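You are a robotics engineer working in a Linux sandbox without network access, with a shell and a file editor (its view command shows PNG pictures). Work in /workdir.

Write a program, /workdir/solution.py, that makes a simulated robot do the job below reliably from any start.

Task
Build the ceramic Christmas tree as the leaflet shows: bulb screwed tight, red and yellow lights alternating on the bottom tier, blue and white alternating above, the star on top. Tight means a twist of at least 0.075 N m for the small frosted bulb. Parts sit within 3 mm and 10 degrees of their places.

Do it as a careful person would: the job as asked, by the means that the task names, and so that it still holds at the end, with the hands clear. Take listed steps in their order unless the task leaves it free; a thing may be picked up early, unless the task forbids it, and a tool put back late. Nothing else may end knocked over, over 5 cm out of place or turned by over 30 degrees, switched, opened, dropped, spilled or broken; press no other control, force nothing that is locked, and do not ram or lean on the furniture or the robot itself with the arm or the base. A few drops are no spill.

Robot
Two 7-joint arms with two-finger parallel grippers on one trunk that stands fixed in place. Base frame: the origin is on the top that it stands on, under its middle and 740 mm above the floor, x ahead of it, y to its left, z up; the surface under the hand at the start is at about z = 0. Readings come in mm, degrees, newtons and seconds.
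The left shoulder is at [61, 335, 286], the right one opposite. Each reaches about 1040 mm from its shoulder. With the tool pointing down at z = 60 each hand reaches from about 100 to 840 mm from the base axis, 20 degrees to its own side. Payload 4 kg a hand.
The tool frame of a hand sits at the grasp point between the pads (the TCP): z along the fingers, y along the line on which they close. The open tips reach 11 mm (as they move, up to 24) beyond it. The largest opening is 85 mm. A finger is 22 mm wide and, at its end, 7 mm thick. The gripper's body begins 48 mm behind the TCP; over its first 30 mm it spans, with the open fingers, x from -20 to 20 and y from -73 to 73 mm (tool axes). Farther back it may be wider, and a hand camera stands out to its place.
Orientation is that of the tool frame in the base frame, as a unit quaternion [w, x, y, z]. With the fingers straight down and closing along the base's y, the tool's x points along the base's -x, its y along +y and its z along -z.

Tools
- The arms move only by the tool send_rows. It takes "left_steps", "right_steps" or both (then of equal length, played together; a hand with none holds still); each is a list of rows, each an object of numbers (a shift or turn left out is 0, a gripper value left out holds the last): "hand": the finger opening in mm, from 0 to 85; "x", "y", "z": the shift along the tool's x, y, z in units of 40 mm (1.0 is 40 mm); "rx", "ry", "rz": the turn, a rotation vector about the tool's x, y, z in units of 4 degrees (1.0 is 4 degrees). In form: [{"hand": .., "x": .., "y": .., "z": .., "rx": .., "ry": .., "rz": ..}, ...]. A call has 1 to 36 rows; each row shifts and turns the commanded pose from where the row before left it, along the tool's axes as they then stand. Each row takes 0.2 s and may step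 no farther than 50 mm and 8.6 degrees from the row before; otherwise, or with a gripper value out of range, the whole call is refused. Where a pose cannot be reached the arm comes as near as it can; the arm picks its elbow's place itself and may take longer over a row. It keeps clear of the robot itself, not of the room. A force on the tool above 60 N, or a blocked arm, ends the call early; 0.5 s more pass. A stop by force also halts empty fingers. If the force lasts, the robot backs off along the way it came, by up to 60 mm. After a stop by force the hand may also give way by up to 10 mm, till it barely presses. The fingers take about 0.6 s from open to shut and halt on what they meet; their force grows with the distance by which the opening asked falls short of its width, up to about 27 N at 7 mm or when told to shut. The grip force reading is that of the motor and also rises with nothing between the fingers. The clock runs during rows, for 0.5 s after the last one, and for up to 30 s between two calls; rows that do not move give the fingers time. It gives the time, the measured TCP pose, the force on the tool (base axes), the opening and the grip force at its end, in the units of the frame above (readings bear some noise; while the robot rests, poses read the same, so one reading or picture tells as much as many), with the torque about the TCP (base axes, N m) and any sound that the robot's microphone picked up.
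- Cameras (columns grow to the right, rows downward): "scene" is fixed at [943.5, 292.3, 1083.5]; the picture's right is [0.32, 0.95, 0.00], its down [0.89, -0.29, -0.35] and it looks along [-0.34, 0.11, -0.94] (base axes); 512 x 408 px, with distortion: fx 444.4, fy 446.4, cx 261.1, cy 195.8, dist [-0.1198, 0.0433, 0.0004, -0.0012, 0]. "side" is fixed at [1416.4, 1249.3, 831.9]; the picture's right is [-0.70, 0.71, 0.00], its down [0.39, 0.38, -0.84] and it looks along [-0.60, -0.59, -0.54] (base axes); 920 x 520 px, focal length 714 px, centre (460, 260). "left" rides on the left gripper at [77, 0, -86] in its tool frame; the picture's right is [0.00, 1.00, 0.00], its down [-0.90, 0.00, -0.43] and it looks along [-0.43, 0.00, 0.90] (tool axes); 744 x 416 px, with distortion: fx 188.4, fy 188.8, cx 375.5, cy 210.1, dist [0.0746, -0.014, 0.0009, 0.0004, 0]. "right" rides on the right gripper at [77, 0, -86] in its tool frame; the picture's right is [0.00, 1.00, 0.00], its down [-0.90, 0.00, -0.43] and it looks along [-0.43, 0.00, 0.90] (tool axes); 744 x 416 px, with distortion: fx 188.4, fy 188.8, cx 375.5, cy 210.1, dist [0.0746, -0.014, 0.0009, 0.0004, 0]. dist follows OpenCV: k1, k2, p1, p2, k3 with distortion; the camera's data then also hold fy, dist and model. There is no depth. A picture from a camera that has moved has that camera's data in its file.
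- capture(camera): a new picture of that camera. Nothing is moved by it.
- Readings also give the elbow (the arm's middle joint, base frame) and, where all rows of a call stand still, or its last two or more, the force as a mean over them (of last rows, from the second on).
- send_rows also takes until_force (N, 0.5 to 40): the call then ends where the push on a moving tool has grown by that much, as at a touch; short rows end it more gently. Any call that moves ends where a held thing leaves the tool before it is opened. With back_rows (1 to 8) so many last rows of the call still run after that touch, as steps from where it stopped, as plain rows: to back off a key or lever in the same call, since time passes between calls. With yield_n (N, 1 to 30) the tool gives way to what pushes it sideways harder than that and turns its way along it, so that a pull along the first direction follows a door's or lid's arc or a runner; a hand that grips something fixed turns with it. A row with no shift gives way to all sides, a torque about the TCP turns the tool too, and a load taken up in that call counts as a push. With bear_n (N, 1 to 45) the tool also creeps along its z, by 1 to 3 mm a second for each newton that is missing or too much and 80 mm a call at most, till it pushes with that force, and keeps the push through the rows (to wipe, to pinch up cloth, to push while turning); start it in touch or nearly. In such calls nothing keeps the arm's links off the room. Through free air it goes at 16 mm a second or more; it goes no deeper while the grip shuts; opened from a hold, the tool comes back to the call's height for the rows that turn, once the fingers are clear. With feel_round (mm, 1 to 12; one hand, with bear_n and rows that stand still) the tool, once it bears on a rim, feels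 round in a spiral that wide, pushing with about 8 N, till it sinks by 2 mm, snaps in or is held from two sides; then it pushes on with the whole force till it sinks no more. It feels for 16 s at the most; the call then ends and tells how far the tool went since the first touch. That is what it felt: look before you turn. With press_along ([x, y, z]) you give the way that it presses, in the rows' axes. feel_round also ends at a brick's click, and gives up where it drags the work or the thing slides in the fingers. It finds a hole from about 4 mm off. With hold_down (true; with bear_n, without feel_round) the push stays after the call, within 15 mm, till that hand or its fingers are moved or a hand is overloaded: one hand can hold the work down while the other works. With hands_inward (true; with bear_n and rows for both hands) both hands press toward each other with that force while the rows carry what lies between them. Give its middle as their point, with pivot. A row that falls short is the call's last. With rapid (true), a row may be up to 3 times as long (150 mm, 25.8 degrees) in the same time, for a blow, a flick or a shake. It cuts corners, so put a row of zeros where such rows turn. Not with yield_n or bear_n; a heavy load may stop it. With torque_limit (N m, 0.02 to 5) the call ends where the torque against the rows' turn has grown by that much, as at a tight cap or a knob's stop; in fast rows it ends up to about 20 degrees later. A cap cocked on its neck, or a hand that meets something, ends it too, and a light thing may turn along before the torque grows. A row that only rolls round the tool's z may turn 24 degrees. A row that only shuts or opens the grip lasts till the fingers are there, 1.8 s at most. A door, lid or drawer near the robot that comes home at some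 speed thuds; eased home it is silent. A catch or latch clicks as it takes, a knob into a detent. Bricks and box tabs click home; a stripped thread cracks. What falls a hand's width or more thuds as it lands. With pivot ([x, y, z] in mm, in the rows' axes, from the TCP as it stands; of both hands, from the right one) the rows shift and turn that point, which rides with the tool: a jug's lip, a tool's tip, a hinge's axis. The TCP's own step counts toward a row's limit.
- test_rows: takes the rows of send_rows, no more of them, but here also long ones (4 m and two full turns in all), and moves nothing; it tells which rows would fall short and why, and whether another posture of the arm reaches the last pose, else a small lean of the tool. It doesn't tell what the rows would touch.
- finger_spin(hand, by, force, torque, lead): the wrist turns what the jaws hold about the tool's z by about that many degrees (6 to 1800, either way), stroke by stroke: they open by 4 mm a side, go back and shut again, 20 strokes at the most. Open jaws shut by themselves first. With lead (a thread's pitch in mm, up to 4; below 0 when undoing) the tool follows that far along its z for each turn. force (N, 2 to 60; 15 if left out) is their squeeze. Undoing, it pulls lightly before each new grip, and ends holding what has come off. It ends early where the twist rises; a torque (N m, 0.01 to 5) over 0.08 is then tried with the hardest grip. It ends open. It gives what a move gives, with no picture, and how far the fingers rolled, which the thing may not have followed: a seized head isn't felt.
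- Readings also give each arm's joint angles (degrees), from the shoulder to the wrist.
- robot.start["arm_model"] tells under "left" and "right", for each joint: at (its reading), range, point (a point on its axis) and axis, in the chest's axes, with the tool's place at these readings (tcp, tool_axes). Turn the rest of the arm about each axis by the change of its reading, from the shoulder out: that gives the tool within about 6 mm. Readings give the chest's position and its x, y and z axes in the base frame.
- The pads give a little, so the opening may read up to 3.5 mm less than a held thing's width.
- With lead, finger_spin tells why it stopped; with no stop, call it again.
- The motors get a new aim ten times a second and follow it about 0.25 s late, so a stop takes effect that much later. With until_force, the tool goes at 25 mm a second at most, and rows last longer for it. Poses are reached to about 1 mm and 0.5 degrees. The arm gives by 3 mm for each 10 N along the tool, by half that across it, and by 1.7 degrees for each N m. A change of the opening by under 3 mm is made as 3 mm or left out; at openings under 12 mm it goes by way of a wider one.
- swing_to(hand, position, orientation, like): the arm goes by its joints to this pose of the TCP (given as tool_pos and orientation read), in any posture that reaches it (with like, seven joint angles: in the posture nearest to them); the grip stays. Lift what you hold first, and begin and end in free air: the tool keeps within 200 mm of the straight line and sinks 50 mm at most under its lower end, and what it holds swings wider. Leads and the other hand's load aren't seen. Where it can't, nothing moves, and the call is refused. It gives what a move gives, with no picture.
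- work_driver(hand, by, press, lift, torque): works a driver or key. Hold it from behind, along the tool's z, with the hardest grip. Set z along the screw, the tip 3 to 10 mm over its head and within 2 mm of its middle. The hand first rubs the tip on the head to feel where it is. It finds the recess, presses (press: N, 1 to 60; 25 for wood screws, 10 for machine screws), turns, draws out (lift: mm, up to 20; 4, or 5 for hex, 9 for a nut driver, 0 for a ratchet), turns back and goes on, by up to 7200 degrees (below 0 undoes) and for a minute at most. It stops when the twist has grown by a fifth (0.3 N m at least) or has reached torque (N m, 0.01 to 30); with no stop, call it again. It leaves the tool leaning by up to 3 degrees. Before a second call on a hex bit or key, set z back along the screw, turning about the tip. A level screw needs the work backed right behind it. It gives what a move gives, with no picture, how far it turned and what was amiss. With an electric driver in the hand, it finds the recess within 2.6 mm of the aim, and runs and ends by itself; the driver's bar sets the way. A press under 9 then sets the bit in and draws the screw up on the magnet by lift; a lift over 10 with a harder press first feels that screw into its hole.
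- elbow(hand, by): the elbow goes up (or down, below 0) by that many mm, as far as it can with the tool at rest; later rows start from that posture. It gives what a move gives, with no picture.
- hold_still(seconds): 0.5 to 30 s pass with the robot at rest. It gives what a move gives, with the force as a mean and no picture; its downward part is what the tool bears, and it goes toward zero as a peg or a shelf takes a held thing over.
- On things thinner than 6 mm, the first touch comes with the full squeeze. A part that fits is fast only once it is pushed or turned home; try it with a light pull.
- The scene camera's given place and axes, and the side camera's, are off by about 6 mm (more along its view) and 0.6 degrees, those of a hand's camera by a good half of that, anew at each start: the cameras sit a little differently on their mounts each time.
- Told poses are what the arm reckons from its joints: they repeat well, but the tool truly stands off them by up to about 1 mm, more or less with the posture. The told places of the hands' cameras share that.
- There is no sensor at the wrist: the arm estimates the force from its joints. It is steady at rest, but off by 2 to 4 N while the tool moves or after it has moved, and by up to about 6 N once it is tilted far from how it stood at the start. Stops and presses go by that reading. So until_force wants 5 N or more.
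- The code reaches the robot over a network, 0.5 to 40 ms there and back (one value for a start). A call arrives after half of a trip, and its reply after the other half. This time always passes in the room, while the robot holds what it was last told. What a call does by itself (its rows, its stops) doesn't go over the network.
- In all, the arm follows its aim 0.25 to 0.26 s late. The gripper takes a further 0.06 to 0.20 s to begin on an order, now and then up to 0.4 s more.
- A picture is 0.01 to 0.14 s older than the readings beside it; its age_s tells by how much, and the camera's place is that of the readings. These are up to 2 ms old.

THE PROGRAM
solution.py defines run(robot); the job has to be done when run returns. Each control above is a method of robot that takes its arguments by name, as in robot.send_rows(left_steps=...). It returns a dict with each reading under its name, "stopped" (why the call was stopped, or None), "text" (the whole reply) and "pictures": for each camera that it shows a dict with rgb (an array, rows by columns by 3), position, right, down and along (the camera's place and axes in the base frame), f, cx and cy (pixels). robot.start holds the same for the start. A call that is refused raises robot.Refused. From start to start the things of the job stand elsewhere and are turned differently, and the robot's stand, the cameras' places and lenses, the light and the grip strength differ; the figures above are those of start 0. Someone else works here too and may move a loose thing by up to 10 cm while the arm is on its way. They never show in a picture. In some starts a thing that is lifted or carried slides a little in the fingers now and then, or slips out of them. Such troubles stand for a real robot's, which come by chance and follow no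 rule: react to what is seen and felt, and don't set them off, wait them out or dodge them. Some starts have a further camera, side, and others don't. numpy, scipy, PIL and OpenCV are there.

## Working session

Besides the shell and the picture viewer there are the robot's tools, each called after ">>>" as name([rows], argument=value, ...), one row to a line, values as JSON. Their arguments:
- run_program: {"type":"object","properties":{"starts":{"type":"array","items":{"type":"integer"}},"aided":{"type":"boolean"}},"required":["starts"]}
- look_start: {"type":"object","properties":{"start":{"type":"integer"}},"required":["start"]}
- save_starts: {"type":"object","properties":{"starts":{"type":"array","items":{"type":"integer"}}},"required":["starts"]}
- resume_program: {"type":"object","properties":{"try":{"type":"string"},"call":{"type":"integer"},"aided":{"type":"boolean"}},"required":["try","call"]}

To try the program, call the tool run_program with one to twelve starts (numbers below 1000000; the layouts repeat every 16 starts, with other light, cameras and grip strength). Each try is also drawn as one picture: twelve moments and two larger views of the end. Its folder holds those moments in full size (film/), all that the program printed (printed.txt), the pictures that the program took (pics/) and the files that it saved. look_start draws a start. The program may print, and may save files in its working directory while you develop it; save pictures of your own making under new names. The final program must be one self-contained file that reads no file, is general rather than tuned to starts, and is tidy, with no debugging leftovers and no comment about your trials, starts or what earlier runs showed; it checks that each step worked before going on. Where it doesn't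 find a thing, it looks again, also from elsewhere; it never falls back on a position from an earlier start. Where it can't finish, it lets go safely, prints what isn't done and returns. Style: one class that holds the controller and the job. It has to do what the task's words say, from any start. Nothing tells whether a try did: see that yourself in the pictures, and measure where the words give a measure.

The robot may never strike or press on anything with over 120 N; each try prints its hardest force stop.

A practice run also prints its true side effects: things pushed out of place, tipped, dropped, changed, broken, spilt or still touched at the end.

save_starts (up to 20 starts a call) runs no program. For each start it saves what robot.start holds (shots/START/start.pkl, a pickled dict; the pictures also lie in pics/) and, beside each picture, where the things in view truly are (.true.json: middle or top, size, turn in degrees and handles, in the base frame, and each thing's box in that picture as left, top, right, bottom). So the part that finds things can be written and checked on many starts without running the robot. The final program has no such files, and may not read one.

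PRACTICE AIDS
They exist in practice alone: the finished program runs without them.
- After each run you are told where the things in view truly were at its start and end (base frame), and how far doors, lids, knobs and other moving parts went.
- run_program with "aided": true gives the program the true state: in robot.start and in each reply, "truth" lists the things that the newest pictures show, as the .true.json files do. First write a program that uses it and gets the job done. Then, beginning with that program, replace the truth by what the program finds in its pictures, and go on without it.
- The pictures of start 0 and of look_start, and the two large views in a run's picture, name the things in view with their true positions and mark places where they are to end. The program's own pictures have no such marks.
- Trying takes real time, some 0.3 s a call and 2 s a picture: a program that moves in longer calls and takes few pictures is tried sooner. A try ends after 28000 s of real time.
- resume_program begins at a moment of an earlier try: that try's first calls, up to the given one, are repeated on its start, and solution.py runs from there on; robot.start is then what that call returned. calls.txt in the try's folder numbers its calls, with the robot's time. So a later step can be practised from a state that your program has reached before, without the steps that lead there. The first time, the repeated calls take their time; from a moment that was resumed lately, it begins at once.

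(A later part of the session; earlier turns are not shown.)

```bash
cd /workdir; ls; ls src dev runs | head -120; wc -l src/*; cat src/a_head.py
```

```text
__pycache__
data
dev
pics
runs
shots
solution.py
src
start0
v
dev:
ba1.py
base.py
cam.py
debug.py
e1.py
e2.py
e3.py
e4.py
e5.py
e6.py
e7.py
e8.py
e9.py
ed.py
g1.py
g2.py
g3.py
g4.py
g5.py
g6.py
mk.sh
off.py
show.py
sol_014.py
src_014
src_018
src_020
src_022
t1.py
t10.py
t11.py
t12.py
t13.py
t2.py
t3.py
t4.py
t5.py
t6.py
t7.py
t8.py
t9.py
u1.py
u2.py
w1.py
w10.py
w11.py
w12.py
w13.py
w14.py
w15.py
w16.py
w17.py
w18.py
w19.py
w2.py
w3.py
w4.py
w5.py
w6.py
w7.py
w8.py
w9.py
x_hand.py

runs:
002_start14
003_start0
004_start0
005_start0
006_start0
007_start0
008_start0
009_start0
010_start0
011_start1
011_start2
011_start3
011_start4
011_start5
011_start6
011_start7
011_start8
012_start0
012_start10
012_start11
012_start12
012_start13
012_start14
012_start15
012_start9
013_start0
013_start5
014_start1
014_start11
014_start13
014_start14
014_start15
014_start2
014_start3
014_start4
014_start6
014_start7
015_start0
016_start11
017_start13
018_start1
018_start10
018_start12
018_start13
018_start14
018_start3
018_start4
018_start7
018_start8
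018_start9
019_start1
019_start10
019_start13
019_start16
  140 src/a_head.py
  321 src/b_vision.py
   53 src/c_hand.py
  256 src/d_find.py
  227 src/e_move.py
  131 src/f_plan.py
  149 src/g_hand.py
  179 src/h_job.py
    4 src/z_run.py
 1460 total
"""Builds the ceramic Christmas tree with the left arm and its hand camera.

Lengths are in mm, angles in degrees, places in the robot's base frame. A thing's own frame has its
origin in the middle of its foot (of a light, the bulb and the star: the end of the stem) and z up
along its axis.
"""
from functools import lru_cache, partial
from itertools import product
from types import SimpleNamespace as Record

import cv2
import numpy as np
from scipy.optimize import least_squares
from scipy.spatial import ConvexHull
from scipy.spatial.transform import Rotation

UP = np.array([0.0, 0.0, 1.0])
TABLE = ((370, 755), (-20, 870))                # x and y range of the table top that is searched
UPPER_ARM, FOREARM, WRIST = 420.5, 316.0, 309.0
CAMERA = (77, 0, -86)                           # in the tool's frame
# The leaflets' boards and the neighbouring kits as boxes: x range, y range, top.
FURNITURE = [((0, 365 - 0.61 * z), (-10, 435), z + 25) for z in range(0, 265, 25)] + [
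    ((0, 350), (425, 900), 270), ((0, 366), (425, 900), 15), ((0, 366), (-400, -10), 270), ((0, 800), (-400, -22), 110)]
# Where the camera looks down on the table from: x, y, yaw.
SURVEY = ((470, 760, -25), (470, 500, -25), (470, 220, -35), (560, 200, -90), (600, 520, -90), (600, 800, -90),
          (690, 740, -180), (690, 460, -180), (660, 170, -180), (580, 400, -270), (580, 660, -270))

PARTS = {("tray", None): 1, ("block", None): 1, ("star", None): 1, ("base", None): 1, ("large", None): 1,
         ("medium", None): 1, ("top", None): 1, ("bulb", None): 1,
         ("peg", "red"): 3, ("peg", "yellow"): 3, ("peg", "blue"): 3, ("peg", "white"): 3}
LIGHTS = {"large": ("yellow", "red"), "medium": ("white", "blue")}  # white goes over yellow, blue over red
SMALL = ("peg", "bulb", "star")
TIGHT = 0.12                                    # twist in N m to which the bulb is screwed
WOOD = {"tray": (40, 108), "block": (22.5, 65)}  # half sizes of the lights' tray and of the star's block
WOOD_TOP = 22.0
TRAY_HOLES = np.array([(x, y, WOOD_TOP) for x in (-21, 21) for y in range(-90, 91, 36)])
BULB_HOLE = np.array([0.0, -32.5, WOOD_TOP])    # in the block
STAR_FOOT = np.array([0.0, 32.5, 10.0])         # in the block

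# Tiers. frills: the inner edge of each white frill as (radius between two tips, radius at a tip,
# height, angle of a tip); sockets and bore: (radius, height).
TIERS = {
    "large": Record(frills=((64, 76, 12, 0), (44.8, 51.8, 32, 15)), sockets=(71, 20.5), bore=(16.6, 61)),
    "medium": Record(frills=((47.7, 56.6, 12, 0), (30, 34.4, 32, 15)), sockets=(51, 20.5), bore=(11.7, 58)),
    "top": Record(frills=((31.5, 36.7, 12, 0), (22, 25, 32, 15)), sockets=None, bore=(2.8, 62)),
}
# The bulk of the round things as discs (radius, top), widest first.
BULK = {
    "base": ((57, 18), (50, 32), (26, 46)),
    "large": ((81, 14), (77, 22), (56, 35), (44, 41), (34, 47), (26, 61)),
    "medium": ((61, 14), (57, 22), (38, 34), (29, 40), (24, 45), (19.5, 58)),
    "top": ((39, 14), (28, 34), (17, 44), (9, 62)),
}
TREE = ((81, 79), (61, 125), (20, 137))         # that of the lower tiers with their lights
# The bulk of the small things as balls (place along the axis, radius).
BALLS = {"peg": ((3, 3), (10, 4), (17, 6.3), (24, 6.3), (32, 4)),
         "bulb": ((5, 6), (14, 7), (24, 9.5), (34, 11), (45, 9.5)),
         "star": ((4, 4), (14, 6), (36.5, 24))}
# Of a lying thing: where along it it is thickest, its axis's height there, and its turn about that axis.
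LYING = {"peg": (21, 6.2, 0), "bulb": (34, 11, 0), "star": (36.5, 6.4, 90)}
BASE_CIRCLES = ((25.4, 44.5), (46.1, 32.7))
# Profiles (height, radius) of the convex parts of turned things.
PEG_STEM = ((0, 2.6), (12, 2.6))
PEG_BODY = ((12, 4.8), (17, 5.8), (23, 6.2), (27.5, 5.5), (31.5, 3.9), (36.3, 0.8))
BULB_THREAD = ((0, 4), (2, 5.7), (15, 5.7))
BULB_GLASS = tuple((34 - 20.5 * np.cos(a), 11 * np.sin(a)) for a in np.linspace(0.5, np.pi, 16))

# How the things are gripped. spares: by how much the fingers open wider than the thing on their way in; turns: the
# turns about its axis at which it can be taken. A style is (tilt of the hand against the thing, x and z of the grip
# point in the tool's frame, its place along the thing's axis, the width there and, for a slanted grip, the hand's
# swing). There are styles for an upright thing, for standing up a lying one, and for shifting a lying one; slanted
# grips shift it too, but it may turn in the fingers.
LEANS = ((0, 0), (-14, -2), (14, 2), (-24, -4), (-32, -4), (24, 4), (32, 4))
ACROSS = [(side * tilt, side * x, z) for tilt, x, z in ((90, 0, 19.5), (90, -7, 19.5), (90, 7, 19.5), (65, -7, 21), (115, 7, 21),
                                                        (50, -7.5, 20.6), (130, 7.5, 20.6)) for side in (1, -1)]
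SLANTED = {kind: [(tilt, x, z - 1, length / 2, width + (length - width) * abs(np.sin(np.radians(swing))), swing)
                  for swing in (90, 30, -30, 60, -60) for tilt, x, z in ACROSS]
           for kind, length, width in (("peg", 36, 12.4), ("bulb", 54.5, 22), ("star", 60.5, 48))}
ALL_ROUND = range(0, 360, 15)
GRIPS = {
    "peg": Record(spares=(12, 7), turns=ALL_ROUND,
                  upright=[(tilt, x, 18, 22.5, 12.4) for tilt, x in LEANS + ((0, -7), (0, 7), (-14, 6), (14, -6))],
                  standing_up=[(tilt, -7.5, 20.4, 22, 12.4) for tilt in (40, 32, 50)],
                  shifting=[(tilt, x, z, 21, 12.4) for tilt, x, z in ACROSS] + [(90, -6.5, 19.5, 6, 5.2), (-90, 6.5, 19.5, 6, 5.2)]),
    "bulb": Record(spares=(14, 7), turns=ALL_ROUND, upright=[(tilt, x, 15, 34, 21.6) for tilt, x in LEANS],
                   standing_up=[(tilt, -4.5, 18, 34, 21.6) for tilt in (40, 32, 50)],
                   shifting=[(tilt, x, 17, 34, 21.6) for tilt, x, _ in ACROSS] + [(90, -5, 16, 8, 11.5), (-90, 5, 16, 8, 11.5)]),
    "star": Record(spares=(15, 8), turns=(0, 180), upright=[(tilt, 0, 17, 37, 12.8) for tilt, _ in LEANS[:4]],
                   standing_up=[(tilt, -7, 18.8, 44, 45) for tilt in (40, 32, 50)],
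                   shifting=[(tilt, x, z - 1.7, 44, 45) for tilt, x, z in ACROSS]),
    "large": Record(spares=(20,), turns=ALL_ROUND, upright=[(tilt, 0, 14, 54, 52) for tilt, _ in LEANS[:3]]),
    "medium": Record(spares=(20,), turns=ALL_ROUND, upright=[(tilt, 0, 15, 53, 38.8) for tilt, _ in LEANS[:3]]),
    "top": Record(spares=(20,), turns=ALL_ROUND, upright=[(tilt, 0, 16, 54, 17.6) for tilt, _ in LEANS[:3]]),
}
# Where each part goes: the part under it, its height on that part, how deep it enters, the steps in which it may be turned.
STACK = {"bulb": ("base", 40.5, 5.5, 15), "large": ("base", 32, 14, 15), "medium": ("large", 46.5, 14.5, 60),
         "top": ("medium", 43.5, 14.5, 30), "star": ("top", 50, 12, 60)}

# The qualities of a picture that are looked at, from its red, green and blue as shares of the table's.
CHANNELS = {
    "red": lambda r, g, b: r - np.maximum(2 * g - b, b),
    "yellow": lambda r, g, b: np.minimum(r, g) - b,
    "gold": lambda r, g, b: np.minimum(r, g) - np.minimum(b, 1.1),
    "blue": lambda r, g, b: b - np.maximum(r, g),
    "green": lambda r, g, b: g - np.maximum(r, b),
    "white": lambda r, g, b: (np.minimum(r, g) + 2 * b) / 3,
    "light": lambda r, g, b: (r + g) / 2,
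    "frill": lambda r, g, b: (r + b) / 2,
    "wood": lambda r, g, b: r - b,
    "shaded": lambda r, g, b: cv2.merge((r, g, b)),
}
# What an edge must stand out by in them.
NOISE = {"red": 0.06, "yellow": 0.06, "gold": 0.06, "blue": 0.06, "green": 0.03, "white": 0.025, "shaded": 0.05, "light": 0.05, "frill": 0.1}


class TreeBuilder:
    """The controller of the arm, the camera work and the job."""

    def __init__(self, robot):
        self.robot = robot
        self.random = np.random.default_rng(0)
        self.shoulder = np.add(robot.start["chest position"], robot.start["arm_model"]["left"]["point"][1])
        self.mount = np.zeros(6)    # shift and turn of the hand camera from its told place
        self.grey = np.ones(3)      # the table's colour in the pictures
        self.things = []            # the things whose places are known
        self.ghosts = []            # missing things, which the hand still keeps clear of where they last were
        self.held = None            # the thing in the fingers
        self.hold = None            # the tool's frame in that of the held thing
        self.width = 0              # the opening with which it is held
        self.origin = None          # the seat that it was taken from
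        self.aim = None             # the pose at which the hand is to take or leave a thing
        self.barred = []            # such poses with which there was trouble
        self.lost_at = None         # where a thing last went missing
        self.adrift = False         # whether the tree, as far as it is built, has to be found anew
        self.troubles = 0           # how often something has gone wrong
        self.surveyed = False
        self.wound = 0              # how far the bulb has been screwed in
        self.tight = False
        self.inspected = False
        self.read(robot.start)
```

```bash
cd /workdir; cat src/b_vision.py src/c_hand.py
```

```text
    # ------------------------------------------------------------------ geometry

    @staticmethod
    def turn(axis, degrees):
        return Rotation.from_euler(axis, degrees, degrees=True).as_matrix()

    @classmethod
    def hand_axes(cls, angles):
        """Tool axes for (yaw, roll, tilt): the camera faces along yaw, and the fingers lean that way by tilt."""
        return cls.turn("ZXY", np.multiply(angles, (1, 1, -1))) * (-1, 1, -1)

    @staticmethod
    def heading(vector):
        return float(np.degrees(np.arctan2(vector[1], vector[0])))

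    @staticmethod
    def wrap(angle, period=360):
        return (angle + period / 2) % period - period / 2

    @classmethod
    def thing(cls, kind, position, yaw=0.0, colour=None):
        return Record(kind=kind, colour=colour, p=np.array(position, float), R=cls.turn("z", yaw), seat=None, level=position[2])

    @staticmethod
    def upright(frame):
        return frame.R[2, 2] > 0.7

    @staticmethod
    def chain(*frames):
        """The frame that results where each frame is given in the one before it."""
        p, R = np.zeros(3), np.eye(3)
        for frame in frames:
            p, R = p + R @ frame.p, R @ frame.R
        return Record(p=p, R=R)

    @staticmethod
    def inverse(frame):
        return Record(p=-frame.p @ frame.R, R=frame.R.T)

    @classmethod
    def frame(cls, pose):
        """The tool's frame at a pose (x, y, z, yaw, roll, tilt)."""
        return Record(p=pose[:3], R=cls.hand_axes(pose[3:]))

    @staticmethod
    def pose_of(frame):
        return np.r_[frame.p, Rotation.from_matrix(frame.R * (-1, 1, -1)).as_euler("ZXY", degrees=True) * (1, 1, -1)]

    @staticmethod
    def on(thing, points):
        """Points of a thing's own frame in the base frame."""
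        return np.asarray(points, float) @ thing.R.T + thing.p

    @staticmethod
    def ring(radius, height, count, centre=(0, 0)):
        angles = np.arange(count) * 2 * np.pi / count
        return np.c_[centre[0] + radius * np.cos(angles), centre[1] + radius * np.sin(angles), np.full(count, height)]

    # ------------------------------------------------------------------ pictures

    def as_view(self, picture, tool, opening):
        view = Record(picture=picture, tool=tool, opening=opening, channels={})
        self.place_camera(view)
        return view

    def place_camera(self, view):
        """Sets the camera's pose, corrected for its mount, and marks the pixels that the hand hides."""
        view.eye, view.axes = self.mounted(view.picture, self.mount)
        view.free = np.zeros(view.picture["rgb"].shape[:2], np.uint8)
        view.free[3:-3, 3:-3] = 1
        for low, high in self.hand_boxes(view.opening)[:-3]:
            low = np.maximum(low, (-99, -99, -85))
            self.hide(view, self.on(view.tool, list(product(*zip(low, high)))))

    def hide(self, view, corners):
        cv2.fillConvexPoly(view.free, cv2.convexHull(np.round(self.project(view, corners)).astype(np.int32)), 0)

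    def without(self, view, things):
        """The view without the pixels that these things cover."""
        view = Record(**{**vars(view), "free": view.free.copy()})
        for thing in filter(None, things):
            self.hide(view, self.on(thing, self.bulk_points(thing)))
        return view

    @staticmethod
    def mounted(picture, mount):
        axes = np.array([picture["right"], picture["down"], picture["along"]], float).T
        return picture["position"] + axes @ mount[:3], axes @ Rotation.from_rotvec(mount[3:], degrees=True).as_matrix()

    @staticmethod
    def project(view, points):
        """Pixel places of points; those outside the lens's field land far outside the picture."""
        picture = view.picture
        local = ((points - view.eye) @ view.axes).astype(np.float32)
        depth = np.maximum(local[..., 2], np.hypot(local[..., 0], local[..., 1]) / 2.4 + 1e-3)
        x, y = local[..., 0] / depth, local[..., 1] / depth
        k1, k2, p1, p2, k3 = map(float, picture.get("dist", (0,) * 5))
        r2 = x * x + y * y
        radial = 1 + r2 * (k1 + r2 * (k2 + r2 * k3))
        u = x * radial + 2 * p1 * x * y + p2 * (r2 + 2 * x * x)
        v = y * radial + 2 * p2 * x * y + p1 * (r2 + 2 * y * y)
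        return np.stack([u * picture["f"] + picture["cx"], v * picture.get("fy", picture["f"]) + picture["cy"]], -1)

    @staticmethod
    def sample(image, pixels, border=cv2.BORDER_REPLICATE):
        pixels = np.asarray(pixels, np.float32)
        grid = pixels.reshape(-1, pixels.shape[-2], 2)
        values = cv2.remap(image, grid, None, cv2.INTER_LINEAR, borderMode=border)
        return values.reshape(pixels.shape[:-1] + image.shape[2:])

    def visible(self, view, pixels):
        return self.sample(view.free, pixels, cv2.BORDER_CONSTANT) > 0

    def channel(self, view, name):
        """One quality of a picture, such as its redness; "pale" is what is whiter than its surroundings."""
        if name not in view.channels and name == "pale":
            white = self.channel(view, "white")
            view.channels[name] = white - cv2.medianBlur(np.clip(white * 128, 0, 255).astype(np.uint8), 45) / np.float32(128)
        elif name not in view.channels:
            shares = cv2.GaussianBlur((view.picture["rgb"] / self.grey).astype(np.float32), (0, 0), 0.6)
            view.channels[name] = CHANNELS[name](*cv2.split(shares))
        return view.channels[name]

    @staticmethod
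    def over_table(points, margin=0):
        (x0, x1), (y0, y1) = TABLE
        x, y = points[..., 0], points[..., 1]
        return (x > x0 + margin) & (x < x1 - margin) & (y > y0 + margin) & (y < y1 - margin)

    @staticmethod
    def table_grid(height, step=1.5):
        (x0, x1), (y0, y1) = TABLE
        x, y = np.meshgrid(np.arange(x0 - 15, x1 + 15, step), np.arange(y0 - 15, y1 + 15, step), indexing="ij")
        return np.stack([x, y, np.full_like(x, height)], -1)

    def top_view(self, views, name, height):
        """A map of the table as seen from above, sharp at that height: the median of all views."""
        grid = self.table_grid(height)
        layers, count = [], 0
        for view in views:
            pixels = self.project(view, grid)
            reach = np.linalg.norm(grid[..., :2] - view.eye[:2], axis=-1)
            good = self.visible(view, pixels) & (reach < 1.1 * (view.eye[2] - height))
            layers.append(np.where(good, self.sample(self.channel(view, name), pixels), 9))
            count = count + good
        ranked = np.sort(layers, axis=0)
        layer = sum(np.take_along_axis(ranked, np.maximum(i, 0)[None], 0)[0] for i in ((count - 1) // 2, count // 2)) / 2
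        layer[count == 0] = np.median(layer[count > 0]) if count.any() else 0
        return layer.astype(np.float32)

    def candidates(self, layer, inside, outside, yaws=(0,), count=1, least=0.02):
        """The places (x, y, yaw) where a map is highest at a shape's inside points and low at its outside points."""
        grid = self.table_grid(0)
        step = grid[1, 0, 0] - grid[0, 0, 0]
        half = int(np.linalg.norm(np.r_[inside, outside][:, :2], axis=1).max() / step) + 3
        scores = []
        for yaw in yaws:
            kernel = np.zeros((2 * half + 1, 2 * half + 1), np.float32)
            for points, sign in ((inside, 1), (outside, -1)):
                cells = np.round(points @ self.turn("z", yaw).T / step).astype(int)[:, :2] + half
                np.add.at(kernel, tuple(cells.T), sign / len(points))
            scores.append(cv2.filter2D(layer, -1, cv2.GaussianBlur(kernel, (0, 0), 0.7), borderType=cv2.BORDER_REPLICATE))
        score, best = np.max(scores, 0) * self.over_table(grid), np.argmax(scores, 0)
        cells = map(tuple, np.argwhere((score >= cv2.dilate(score, np.ones((9, 9), np.uint8))) & (score > least)))
        return [(*grid[cell][:2], yaws[best[cell]]) for cell in sorted(cells, key=lambda cell: -score[cell])[:count]]

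    # ------------------------------------------------------------------ how the things look

    @classmethod
    def convex_parts(cls, thing):
        """The small things as convex parts, each with the channel in which it stands out."""
        def turned(profile):
            return np.vstack([cls.ring(radius, height, 24) for height, radius in profile])

        if thing.kind == "peg":
            return [(thing.colour, turned(PEG_BODY)), (thing.colour, turned(PEG_STEM))]
        if thing.kind == "bulb":
            return [("white", turned(BULB_GLASS)), ("yellow", turned(BULB_THREAD))]
        parts = []
        for tip in range(0, 360, 72):
            corners = [(radius * np.sin(np.radians(tip + side)), y, 36.5 + radius * np.cos(np.radians(tip + side)))
                       for radius, side, half in ((24, 0, 2.5), (10.3, 36, 2.5), (10.3, -36, 2.5), (0, 0, 6.4))
                       for y in (-half, half)]
            parts.append(("gold", np.array(corners)))
        return parts + [("gold", turned(((12, 5.8), (18, 5.5), (24, 3))))]

    @classmethod
    def silhouette(cls, thing, eye):
        """The outline of a small thing as seen from eye, given in the thing's frame."""
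        parts = cls.convex_parts(thing)
        ray = parts[0][1].mean(0) - eye
        distance = np.linalg.norm(ray)
        side = np.cross(ray, (0.6, 0.8, 0.01))
        frame = np.array([side, np.cross(side, ray), ray])
        frame /= np.linalg.norm(frame, axis=1, keepdims=True)

        def flat(points):
            local = (points - eye) @ frame.T
            return local[:, :2] / local[:, 2:] * distance

        hulls = [ConvexHull(flat(corners)) for _, corners in parts]
        for (name, corners), hull in zip(parts, hulls):
            loop = np.r_[hull.vertices, hull.vertices[0]]
            along = np.r_[0, np.cumsum(np.linalg.norm(np.diff(hull.points[loop], axis=0), axis=1))]
            marks = np.arange(0, along[-1], distance / 190)
            points, ahead = (np.stack([np.interp(marks + shift, along, c, period=along[-1]) for c in corners[loop].T], 1)
                             for shift in (0, 0.2))
            keep = np.ones(len(points), bool)
            for other in hulls:
                if other is not hull:
                    keep &= (flat(points) @ other.equations[:, :2].T + other.equations[:, 2]).max(1) > 0.6
            yield name, points[keep], ahead[keep]

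    @classmethod
    def frill(cls, shape, angles):
        inner, outer, height, tip = shape
        radius = inner + (outer - inner) * (1 - np.abs(cls.wrap(angles - tip, 30)) / 15) ** 1.9
        return np.c_[radius * np.cos(np.radians(angles)), radius * np.sin(np.radians(angles)), np.full(len(angles), height)]

    @classmethod
    def sockets(cls, kind):
        return cls.ring(*TIERS[kind].sockets, 6)

    @classmethod
    def markings(cls, thing, eye):
        """The edges on a large thing that can be seen from eye, given in the thing's frame."""
        def circle(name, radius, height, centre=(0, 0), dark_inside=True):
            points = cls.ring(radius, height, int(10 + 2.5 * radius), centre)
            radial = points - (centre[0], centre[1], height)
            return name, points, points + np.cross(UP, radial) * (-0.2 if dark_inside else 0.2) / radius

        def facing(curve, slope):
            name, points, ahead = curve
            normal = points * (1, 1, 0) / np.hypot(*points.T[:2])[:, None] * np.tan(np.radians(slope)) + UP
            keep = ((eye - points) * normal).sum(1) > 0
            return name, points[keep], ahead[keep]

        def rectangle(x, y):
            corners = np.array([(x, -y, WOOD_TOP), (x, y, WOOD_TOP), (-x, y, WOOD_TOP), (-x, -y, WOOD_TOP)])
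            for a, b in zip(corners, np.roll(corners, -1, 0)):
                points = np.linspace(a, b, 14)[1:-1]
                yield "light", points, points + (b - a) * 0.002

        if thing.kind == "tray":
            return [circle("light", 3, WOOD_TOP, hole) for hole in TRAY_HOLES]
        if thing.kind == "block":
            return [circle("light", 6.5, WOOD_TOP, BULB_HOLE), *rectangle(*WOOD["block"])]
        if thing.kind == "base":
            boss, shelf = (circle("white", *size, dark_inside=False) for size in BASE_CIRCLES)
            return [circle("frill", 8, 46), boss, facing(shelf, 40)]
        tier = TIERS[thing.kind]
        curves = [circle("green" if tier.sockets else "light", *tier.bore)]
        angles = np.arange(1.25, 360, 2.5)
        for shape, slope in zip(tier.frills, (68, 55)):
            bare = np.abs(cls.wrap(angles, 60)) > (8 if tier.sockets and shape is tier.frills[0] else 0)
            curves.append(facing(("frill", cls.frill(shape, angles[bare]), cls.frill(shape, angles[bare] - 0.2)), slope))
        if tier.sockets:
            curves += [facing(circle("light", 3, hole[2], hole), 50) for hole in cls.sockets(thing.kind)]
        return curves

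    def edges(self, thing, views, gap):
        """Per view and channel: points on the thing's edges, and the step in pixels to their bright side."""
        found = []
        for view in views:
            eye = (view.eye - thing.p) @ thing.R
            curves = list(self.silhouette(thing, eye) if thing.kind in SMALL else self.markings(thing, eye))
            for name in sorted({curve[0] for curve in curves if len(curve[1])}):
                points, ahead = (np.vstack([curve[i] for curve in curves if curve[0] == name]) for i in (1, 2))
                pixels = self.project(view, self.on(thing, points))
                along = self.project(view, self.on(thing, ahead)) - pixels
                step = along[:, ::-1] * (gap, -gap) / (np.linalg.norm(along, axis=1, keepdims=True) + 1e-9)
                keep = self.visible(view, pixels - step) & self.visible(view, pixels + step)
                if thing is self.held and name == "white":
                    name = "shaded"
                elif thing.kind == "peg" and thing is not self.held and self.upright(thing):
                    keep &= points[:, 2] > (19 if name == "white" else 11)      # below that it is in its own shadow
                if keep.any():
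                    found.append((view, name, points[keep], step[keep]))
        return found

    def contrast(self, edges, positions, axes):
        """For each of several poses, by how many noise levels each edge point stands out."""
        columns = [np.zeros((len(positions), 0))]
        for view, name, points, step in edges:
            pixels = self.project(view, points @ axes.transpose(0, 2, 1) + positions[:, None])
            image = self.channel(view, name)
            rise = (self.sample(image, pixels + step) - self.sample(image, pixels - step)) / NOISE[name]
            columns.append(np.abs(rise).mean(-1) if name == "shaded" else rise)
        return np.hstack(columns)

    def judge(self, thing, views):
        """Notes the share of a thing's edges that the views show (NaN where it is out of view), and how sharply."""
        values = self.contrast(self.edges(thing, views, 1.0), thing.p[None], thing.R[None])
        thing.seen, thing.sharp = (np.tanh(values).mean(), np.arcsinh(values).mean()) if values.size >= 12 else (np.nan, 0)

    def fit(self, thing, views, spread, frame=np.eye(3), caution=0.01):
        """Moves a thing's pose onto its edges in the views; spread is how far (3 shifts, 3 turns) it may be off."""
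        spread = np.array(spread, float)
        free = spread > 0
        middle = UP * {"peg": 20, "bulb": 34, "star": 36}.get(thing.kind, 20)
        centre, axes = self.on(thing, middle), thing.R

        def poses(shares):
            change = np.zeros((len(shares), 6))
            change[:, free] = shares * spread[free]
            turned = Rotation.from_rotvec(change[:, 3:] @ frame.T, degrees=True).as_matrix() @ axes
            return centre + change[:, :3] @ frame.T - turned @ middle, turned

        mean, scatter = np.zeros(free.sum()), np.eye(free.sum())
        for gap in (2.0, 1.4, 0.9, 0.9):
            edges = self.edges(thing, views, gap)
            if sum(len(points) for _, _, points, _ in edges) < 12:
                break
            for _ in range(2):
                shares = self.random.multivariate_normal(mean, scatter, 45 * free.sum())
                score = np.arcsinh(self.contrast(edges, *poses(shares))).mean(1) - caution * (shares ** 2).sum(1)
                best = shares[np.argsort(-score)[:len(shares) // 9]]
                mean, scatter = best.mean(0), 0.85 * np.cov(best.T).reshape(scatter.shape) + 0.15 * scatter
            (thing.p,), (thing.R,) = poses(mean[None])
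        self.judge(thing, views)

    # ------------------------------------------------------------------ the hand and the arm

    @staticmethod
    def finger_tip(opening):
        """How far the finger tips reach beyond the TCP."""
        return float(np.interp(opening, (0, 25, 40, 52, 65, 75, 85), (24.2, 24, 23, 21.5, 18.5, 15.5, 11)))

    @classmethod
    def hand_boxes(cls, opening):
        """The hand as boxes (low corner, high corner) in the tool's frame; the last three are out of the camera's sight."""
        tip, gap = cls.finger_tip(opening), opening / 2
        finger = [((-11, gap, tip - 38), (11, gap + 7.5, tip)),
                  ((-8, gap + 7, tip - 38), (8, gap + 14, tip - 4)),
                  ((-20, gap * 0.6 + 3, -78), (20, gap + 18, tip - 37)),
                  ((-15, gap, -78), (15, min(gap + 42, 74), tip - 44))]
        mirrored = [((low[0], -high[1], low[2]), (high[0], -low[1], high[2])) for low, high in finger]
        span = min(gap + 58, 74)
        return finger + mirrored + [((-20, -span, -100), (20, span, -48)), ((-38, -45, -150), (38, 45, -78)),
                                    ((38, -25, -112), (98, 25, -72)), ((0, -48, -163), (86, 48, -134)),
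                                    ((-56, -19, -118), (-33, 19, -78))]

    @classmethod
    @lru_cache
    def hand_points(cls, opening):
        """Points all over the hand and the wrist, in the tool's frame."""
        clouds = [cls.ring(50, height, 24) for height in range(-300, -149, 25)]
        for low, high in cls.hand_boxes(opening):
            spacing = 6 if high[2] > 0 else 11
            grid = np.array(list(product(*(np.linspace(a, b, int((b - a) / spacing) + 2) for a, b in zip(low, high)))))
            clouds.append(grid[((grid == low) | (grid == high)).any(1)])
        return np.vstack(clouds)

    def posture(self, pose):
        """The arm with its elbow up: points along it, its stretch, and its last three joint angles."""
        axes = self.hand_axes(pose[3:])
        wrist = pose[:3] - WRIST * axes[:, 2]
        line = wrist - self.shoulder
        stretch = np.linalg.norm(line)
        line /= stretch
        across = np.cross(UP, line) / np.hypot(*line[:2])
        along = min((stretch ** 2 + UPPER_ARM ** 2 - FOREARM ** 2) / (2 * stretch), UPPER_ARM)
        elbow = self.shoulder + along * line + np.sqrt(UPPER_ARM ** 2 - along ** 2) * np.cross(line, across)
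        forearm = (wrist - elbow) / np.linalg.norm(wrist - elbow)
        hinge = np.cross(forearm, axes[:, 2])

        def between(a, b, axis):
            return np.degrees(np.arctan2(np.cross(a, b) @ axis, a @ b))

        joints = (between(across, hinge, forearm), np.degrees(np.arccos(forearm @ axes[:, 2])),
                  self.wrap(between(hinge, -axes[:, 1], axes[:, 2]) + 8))
        links = np.r_[np.linspace(self.shoulder, elbow, 9)[4:], np.linspace(elbow, wrist, 7)[1:]]
        return links, stretch, joints
```

```bash
cd /workdir; cat src/d_find.py
```

```text
    # ------------------------------------------------------------------ finding the things

    @staticmethod
    def prisms(thing):
        """A thing's bulk as upright prisms: x, y, heading, half length, half width, rounding, top."""
        x, y, z = thing.p
        axis = thing.R[:, 2]
        yaw = np.degrees(np.arctan2(thing.R[1, 0], thing.R[0, 0]))
        if thing.kind in WOOD:
            return [(x, y, yaw, *WOOD[thing.kind], 0, WOOD_TOP)]
        if thing.kind == "star" and axis[2] > 0.9:
            return [(x, y, yaw, 23, 3, 0, z + 46), (x, y, yaw, 2, 0, 6.5, z + 61)]
        if thing.kind in BULK:
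            return [(x, y, 0, 0, 0, radius, z + top) for radius, top in BULK[thing.kind]]
        balls = BALLS[thing.kind]
        if axis[2] > 0.9:
            return [(x, y, 0, 0, 0, max(radius for _, radius in balls), z + sum(balls[-1]))]
        return [(*(thing.p + along * axis)[:2], 0, 0, 0, radius, z + along * axis[2] + radius) for along, radius in balls]

    @staticmethod
    def gaps(points, prisms):
        """Horizontal and vertical distance of each point from each prism; below zero within it."""
        x, y, yaw, length, width, rounding, top = np.array(prisms, float).reshape(-1, 7).T
        dx, dy = points[..., :1] - x, points[..., 1:2] - y
        cos, sin = np.cos(np.radians(yaw)), np.sin(np.radians(yaw))
        a, b = np.abs(dx * cos + dy * sin) - length, np.abs(dy * cos - dx * sin) - width
        beside = np.hypot(np.maximum(a, 0), np.maximum(b, 0)) + np.minimum(np.maximum(a, b), 0) - rounding
        return beside, points[..., 2:] - top

    def covered(self, points, things, margin):
        """Which points lie within a margin of the ground that these things cover."""
        prisms = [prism for thing in things for prism in self.prisms(thing)[:1 if thing.kind in BULK else None]]
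        return (self.gaps(np.asarray(points, float), prisms)[0] < margin).any(-1)

    def close_views(self, thing, views, count=4):
        middle = self.on(thing, UP * 20)
        views = [view for view in views if self.visible(view, self.project(view, middle[None]))[0]]
        return sorted(views, key=lambda view: np.linalg.norm(view.eye - middle))[:count]

    def best_fit(self, guesses, views, spread, caution=0.01):
        """Fits each guess at a thing and returns the one that the views show best."""
        for guess in guesses:
            self.fit(guess, self.close_views(guess, views), spread, caution=caution)
        return max(guesses, key=lambda guess: guess.sharp)

    def table_colour(self, views):
        grid = self.table_grid(0, 12).reshape(-1, 3)
        colours = []
        for view in views:
            pixels = self.project(view, grid)
            colours.append(self.sample(view.picture["rgb"], pixels)[self.visible(view, pixels)])
        return np.median(np.vstack(colours), axis=0)

    def wood_places(self, layer, half_x, half_y):
        """Where a wooden board of this size may lie."""
        x, y = np.meshgrid(np.arange(-half_x - 6, half_x + 7, 3), np.arange(-half_y - 6, half_y + 7, 3))
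        points = np.c_[x.ravel(), y.ravel(), np.zeros(x.size)]
        inside = (np.abs(points[:, 0]) < half_x) & (np.abs(points[:, 1]) < half_y)
        return self.candidates(np.clip(layer, 0, 0.35), points[inside], points[~inside], range(0, 180, 3))

    def hole_pixel(self, view, hole, reach):
        """The pixel at the middle of a tray hole that lies within reach of the given place, if it is in plain view."""
        offsets = np.arange(-reach - 9, reach + 9.1, 0.5)
        patch = np.stack([*np.meshgrid(offsets, offsets, indexing="ij"), np.zeros((len(offsets),) * 2)], -1) + hole
        pixels = self.project(view, patch)
        light = self.sample(self.channel(view, "light"), pixels)
        spots = cv2.GaussianBlur(light, (0, 0), 9) - cv2.GaussianBlur(light, (0, 0), 3)
        middle = patch[18:-18, 18:-18].reshape(-1, 3)[spots[18:-18, 18:-18].argmax()]
        radius = np.linalg.norm(patch - middle, axis=-1)
        wood, dark = np.median(light[abs(radius - 7) < 1]), light[radius < 3].min()
        if dark > 0.7 * wood or light[abs(radius - 7) < 1].min() < 0.75 * wood or not self.visible(view, pixels)[radius < 8].all():
            return None
        weight = np.clip(((wood - light) / (wood - dark) - 0.3) / 0.4, 0, 1) * (radius < 6.5)
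        return self.project(view, (patch * weight[..., None]).sum((0, 1)) / weight.sum())

    def calibrate(self, views):
        """Finds how the camera sits on its mount from the tray's holes. Returns whether that worked."""
        self.grey = self.table_colour(views)
        for view in views:
            view.channels.clear()
        places = self.wood_places(self.top_view(views, "wood", WOOD_TOP), *WOOD["tray"])
        if not places:
            return False
        guess = np.r_[self.mount, places[0]]

        def holes(values):
            return self.on(self.thing("tray", (*values[6:8], 0), values[8]), TRAY_HOLES)

        def errors(values):
            lenses = [self.mounted(view.picture, values[:6]) for view in views]
            places = holes(values)
            return np.concatenate([self.project(Record(picture=views[i].picture, eye=lenses[i][0], axes=lenses[i][1]), places[j])
                                   - pixel for i, j, pixel in sightings] + [values[:6] * (0.01, 0.01, 0.01, 0.1, 0.1, 0.1)])

        for reach in (14, 4):
            sightings = [(i, j, self.hole_pixel(view, hole, reach)) for i, view in enumerate(views)
                         for j, hole in enumerate(holes(guess)) if np.linalg.norm((hole - view.eye)[:2]) < 240]
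            sightings = [sighting for sighting in sightings if sighting[2] is not None]
            if len(sightings) < 24:
                return False
            result = least_squares(lambda change: errors(guess + change - 1), np.ones(9), loss="soft_l1", f_scale=0.3, diff_step=0.02)
            guess = guess + result.x - 1
            self.mount = guess[:6]
            for view in views:
                self.place_camera(view)
        return np.median(np.abs(result.fun)) < 0.3

    def all_of(self, kind, colour=None):
        return [thing for thing in self.things if thing.kind == kind and colour in (None, thing.colour)]

    def one(self, kind):
        if not self.all_of(kind):
            raise RuntimeError(f"the {kind} is not to be seen")
        return self.all_of(kind)[0]

    def missing(self):
        """The (kind, colour) of the things whose places aren't known."""
        return [part for part, count in PARTS.items() if len(self.all_of(*part)) < count]

    def located(self):
        """The known things but for the one in the hand, and for the tree while it is adrift."""
        return [thing for thing in self.things if thing is not self.held and not (self.adrift and self.root(thing).kind == "base")]

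    def take_stock(self, views):
        """Adds the missing things that these views show to the known ones."""
        views = [self.without(view, [thing for thing in self.located() if thing.kind in ("peg", "star")]) for view in views]
        clear = [self.without(view, [thing for thing in self.located() if thing.kind in BULK]) for view in views]
        maps = {}

        def layer(name, height):
            """A top view without the known things that reach to about that height."""
            if (name, height) not in maps:
                maps[name, height] = self.top_view(clear, name, height)
            there = [thing for thing in self.located() if thing.p[2] < height < self.prisms(thing)[-1][6] + 5]
            return np.where(self.covered(self.table_grid(0), there, 2), np.median(maps[name, height]), maps[name, height])

        if self.adrift:
            self.find_tree(clear, layer)
        for kind, colour in self.missing():
            finder = self.find_wood if kind in WOOD else self.find_ceramic if kind in BULK else self.find_small
            found = self.find_seated(views, kind, colour) + finder(clear, layer, kind, colour)
            for thing in sorted(found, key=lambda thing: -thing.sharp):
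                if (kind, colour) in self.missing() and thing.seen > self.enough(thing) and self.has_room(thing):
                    self.things.append(thing)
        self.ghosts = [ghost for ghost in self.ghosts if (ghost.kind, ghost.colour) in self.missing()]

    @staticmethod
    def enough(thing):
        """The share of a thing's edges that has to be seen: less where it is partly hidden, and for the glinting star."""
        if thing.kind in SMALL:
            return (0.6 if thing.seat else 0.75) - 0.2 * (thing.kind == "star")
        return 0.5

    def has_room(self, thing):
        """Whether a thing can be where it seems to be, for the known things; a large one may have shoved small ones aside."""
        if thing.seat:
            return bool(self.free([thing.seat]))
        foot = np.r_[self.on(thing, UP * 20)[:2], thing.p[2]]
        low = [other for other in self.located()
               if other.p[2] < self.prisms(thing)[0][6] and (thing.kind in SMALL or other.kind not in SMALL)]
        beside, above = self.gaps(foot, [prism for other in low for prism in self.prisms(other)])
        return self.over_table(foot) and not ((beside < 4) & (above < 0)).any()

    def find_wood(self, views, layer, kind, colour):
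        return [self.best_fit([self.thing(kind, (x, y, 0) + self.turn("z", yaw)[:, 1] * shift, yaw + turn)
                               for shift in (-10, -5, 0, 5, 10) for turn in (0, 180)], views, (2, 2, 0, 0, 0, 1.5))
                for x, y, yaw in self.wood_places(layer("wood", WOOD_TOP), *WOOD[kind])]

    def find_seated(self, views, kind, colour):
        """A thing in one of the places that are made for it."""
        seats = self.tray_seats() + self.socket_seats(colour) if kind == "peg" else self.stack_seats(kind) + self.block_seats(kind)
        turns = range(0, 180, 30) if kind == "star" else range(0, 60, 10) if kind in TIERS else (0,)
        spread = (1, 1, 0, 0, 0, {"star": 12, "peg": 0, "bulb": 0}.get(kind, 4))
        found = [self.best_fit([self.seated(kind, colour, seat, turn) for turn in turns], views, spread, 0.05) for seat in seats]
        return [thing for thing in found if self.sits(thing)]

    def ceramic_places(self, layer, kind, level=0):
        """Where the base or a tier may stand at that height."""
        radius = BULK[kind][0][0]
        name, most = ("white", 1.6) if kind == "base" else ("green", 0.15)
        inside = np.vstack([self.ring(r, 0, int(2 * r)) for r in np.arange(2, 0.8 * radius, 2)])
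        return self.candidates(np.clip(layer(name, level + 28), 0, most), inside, self.ring(radius + 6, 0, 90), count=2)

    def ceramic_near(self, views, kind, place, level=0):
        best = self.thing(kind, (*place[:2], level))
        turn = 4 * (kind != "base")
        for spread, step in ((4, 10), (1.5, 15)):
            yaws = self.heading(best.R[:, 0]) + np.arange(0, 60 if turn else 1, step)
            best = self.best_fit([self.thing(kind, best.p, yaw) for yaw in yaws], views, (spread, spread, 0, 0, 0, turn))
        return best

    def find_ceramic(self, views, layer, kind, colour):
        """The base or a tier, standing on the table or else propped up on something."""
        places = self.ceramic_places(layer, kind)
        found = [self.ceramic_near(views, kind, place) for place in places]
        if places and kind in TIERS and not any(thing.seen > 0.7 for thing in found):
            guesses = [self.thing(kind, (*places[0][:2], 20), yaw) for yaw in range(0, 120, 10)]
            for spread in ((6, 6, 12, 14, 14, 8), (3, 3, 5, 6, 6, 4)):
                propped = self.best_fit(guesses, views, spread)
            propped.level = propped.p[2]
            found += [propped] * bool(propped.seen > 0.7 and propped.level > 2)
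        return found

    def find_tree(self, views, layer):
        """Finds the tree anew by its widest and its highest part, taking it to have turned as little as may be."""
        parts = [part for part in self.load(self.one("base")) if part.kind in BULK]
        widest, highest = parts[:2][-1], parts[-1]
        places = [highest.p] + self.ceramic_places(layer, widest.kind, widest.level)
        found = max((self.ceramic_near(views, highest.kind, place, highest.level) for place in places), key=lambda found: found.sharp)
        if found.seen > 0.45:
            period = 30 if highest.kind == "top" else 60
            found.R = highest.R @ self.turn("z", self.wrap(self.heading(highest.R.T @ found.R[:, 0]), period))
            self.shift(parts[0], self.chain(found, self.inverse(highest)))
            self.adrift = False

    def laid(self, kind, middle, heading, colour=None):
        """A small thing on its side, its thickest place resting on middle, its tip towards heading."""
        along, height, turn = LYING[kind]
        thing = self.thing(kind, middle + height * UP, 0, colour)
        thing.R = self.turn("ZYZ", (heading, 90, turn))
        thing.p -= along * thing.R[:, 2]
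        return thing

    def find_small(self, views, layer, kind, colour):
        """The star, the bulb or the lights of one colour: standing on the table, or lying there or on the tray or block."""
        count = PARTS[kind, colour] - len(self.all_of(kind, colour))
        name = "gold" if kind == "star" else "pale" if colour in (None, "white") else colour
        found = []
        if kind == "peg":
            inside = np.r_[self.ring(1.5, 0, 6), self.ring(4, 0, 12)]
            for x, y, _ in self.candidates(np.maximum(layer(name, 22), -0.05), inside, self.ring(9, 0, 24), count=count + 4):
                found.append(self.best_fit([self.thing(kind, (x, y, 0), 0, colour)], views, (2, 2, 0, 0, 0, 0)))
        if kind == "star":
            inside, outside = np.r_[self.ring(7, 0, 10), self.ring(16, 0, 5)], -np.r_[self.ring(16, 0, 5), self.ring(22, 0, 5)]
            turns = range(0, 360, 72)
        else:
            profile = PEG_STEM + PEG_BODY if kind == "peg" else BULB_GLASS
            along = np.arange(profile[0][0], profile[-1][0], 1.5)
            radius = np.interp(along, *zip(*profile))
            inside, outside = (np.vstack([np.c_[along - LYING[kind][0], side * width, 0 * along] for side in (-1, 1)])
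                               for width in (radius / 2, radius + 3))
            turns = (0, 180)
        for level in (0, WOOD_TOP) if self.surveyed else (0,):
            for x, y, yaw in self.candidates(np.maximum(layer(name, level + 8), -0.05), inside, outside, range(0, 360, 15), count + 2):
                guesses = [self.laid(kind, (x, y, level), yaw + turn, colour) for turn in turns]
                if self.has_room(guesses[0]) and (not level or self.covered((x, y, 0), self.all_of("tray") + self.all_of("block"), 5)):
                    found.append(self.leaning(self.best_fit(guesses, views, (3, 3, 0, 0, 0, 8)), views))
        return found

    def leaning(self, thing, views):
        """A lying thing fitted freely where it doesn't quite match, for it may lean on something."""
        for _ in range(3):
            if 0.4 < thing.seen < 0.93 or thing.kind == "star":
                self.fit(thing, self.close_views(thing, views), (2, 2, 2, 8, 8, 4))
        return thing
```

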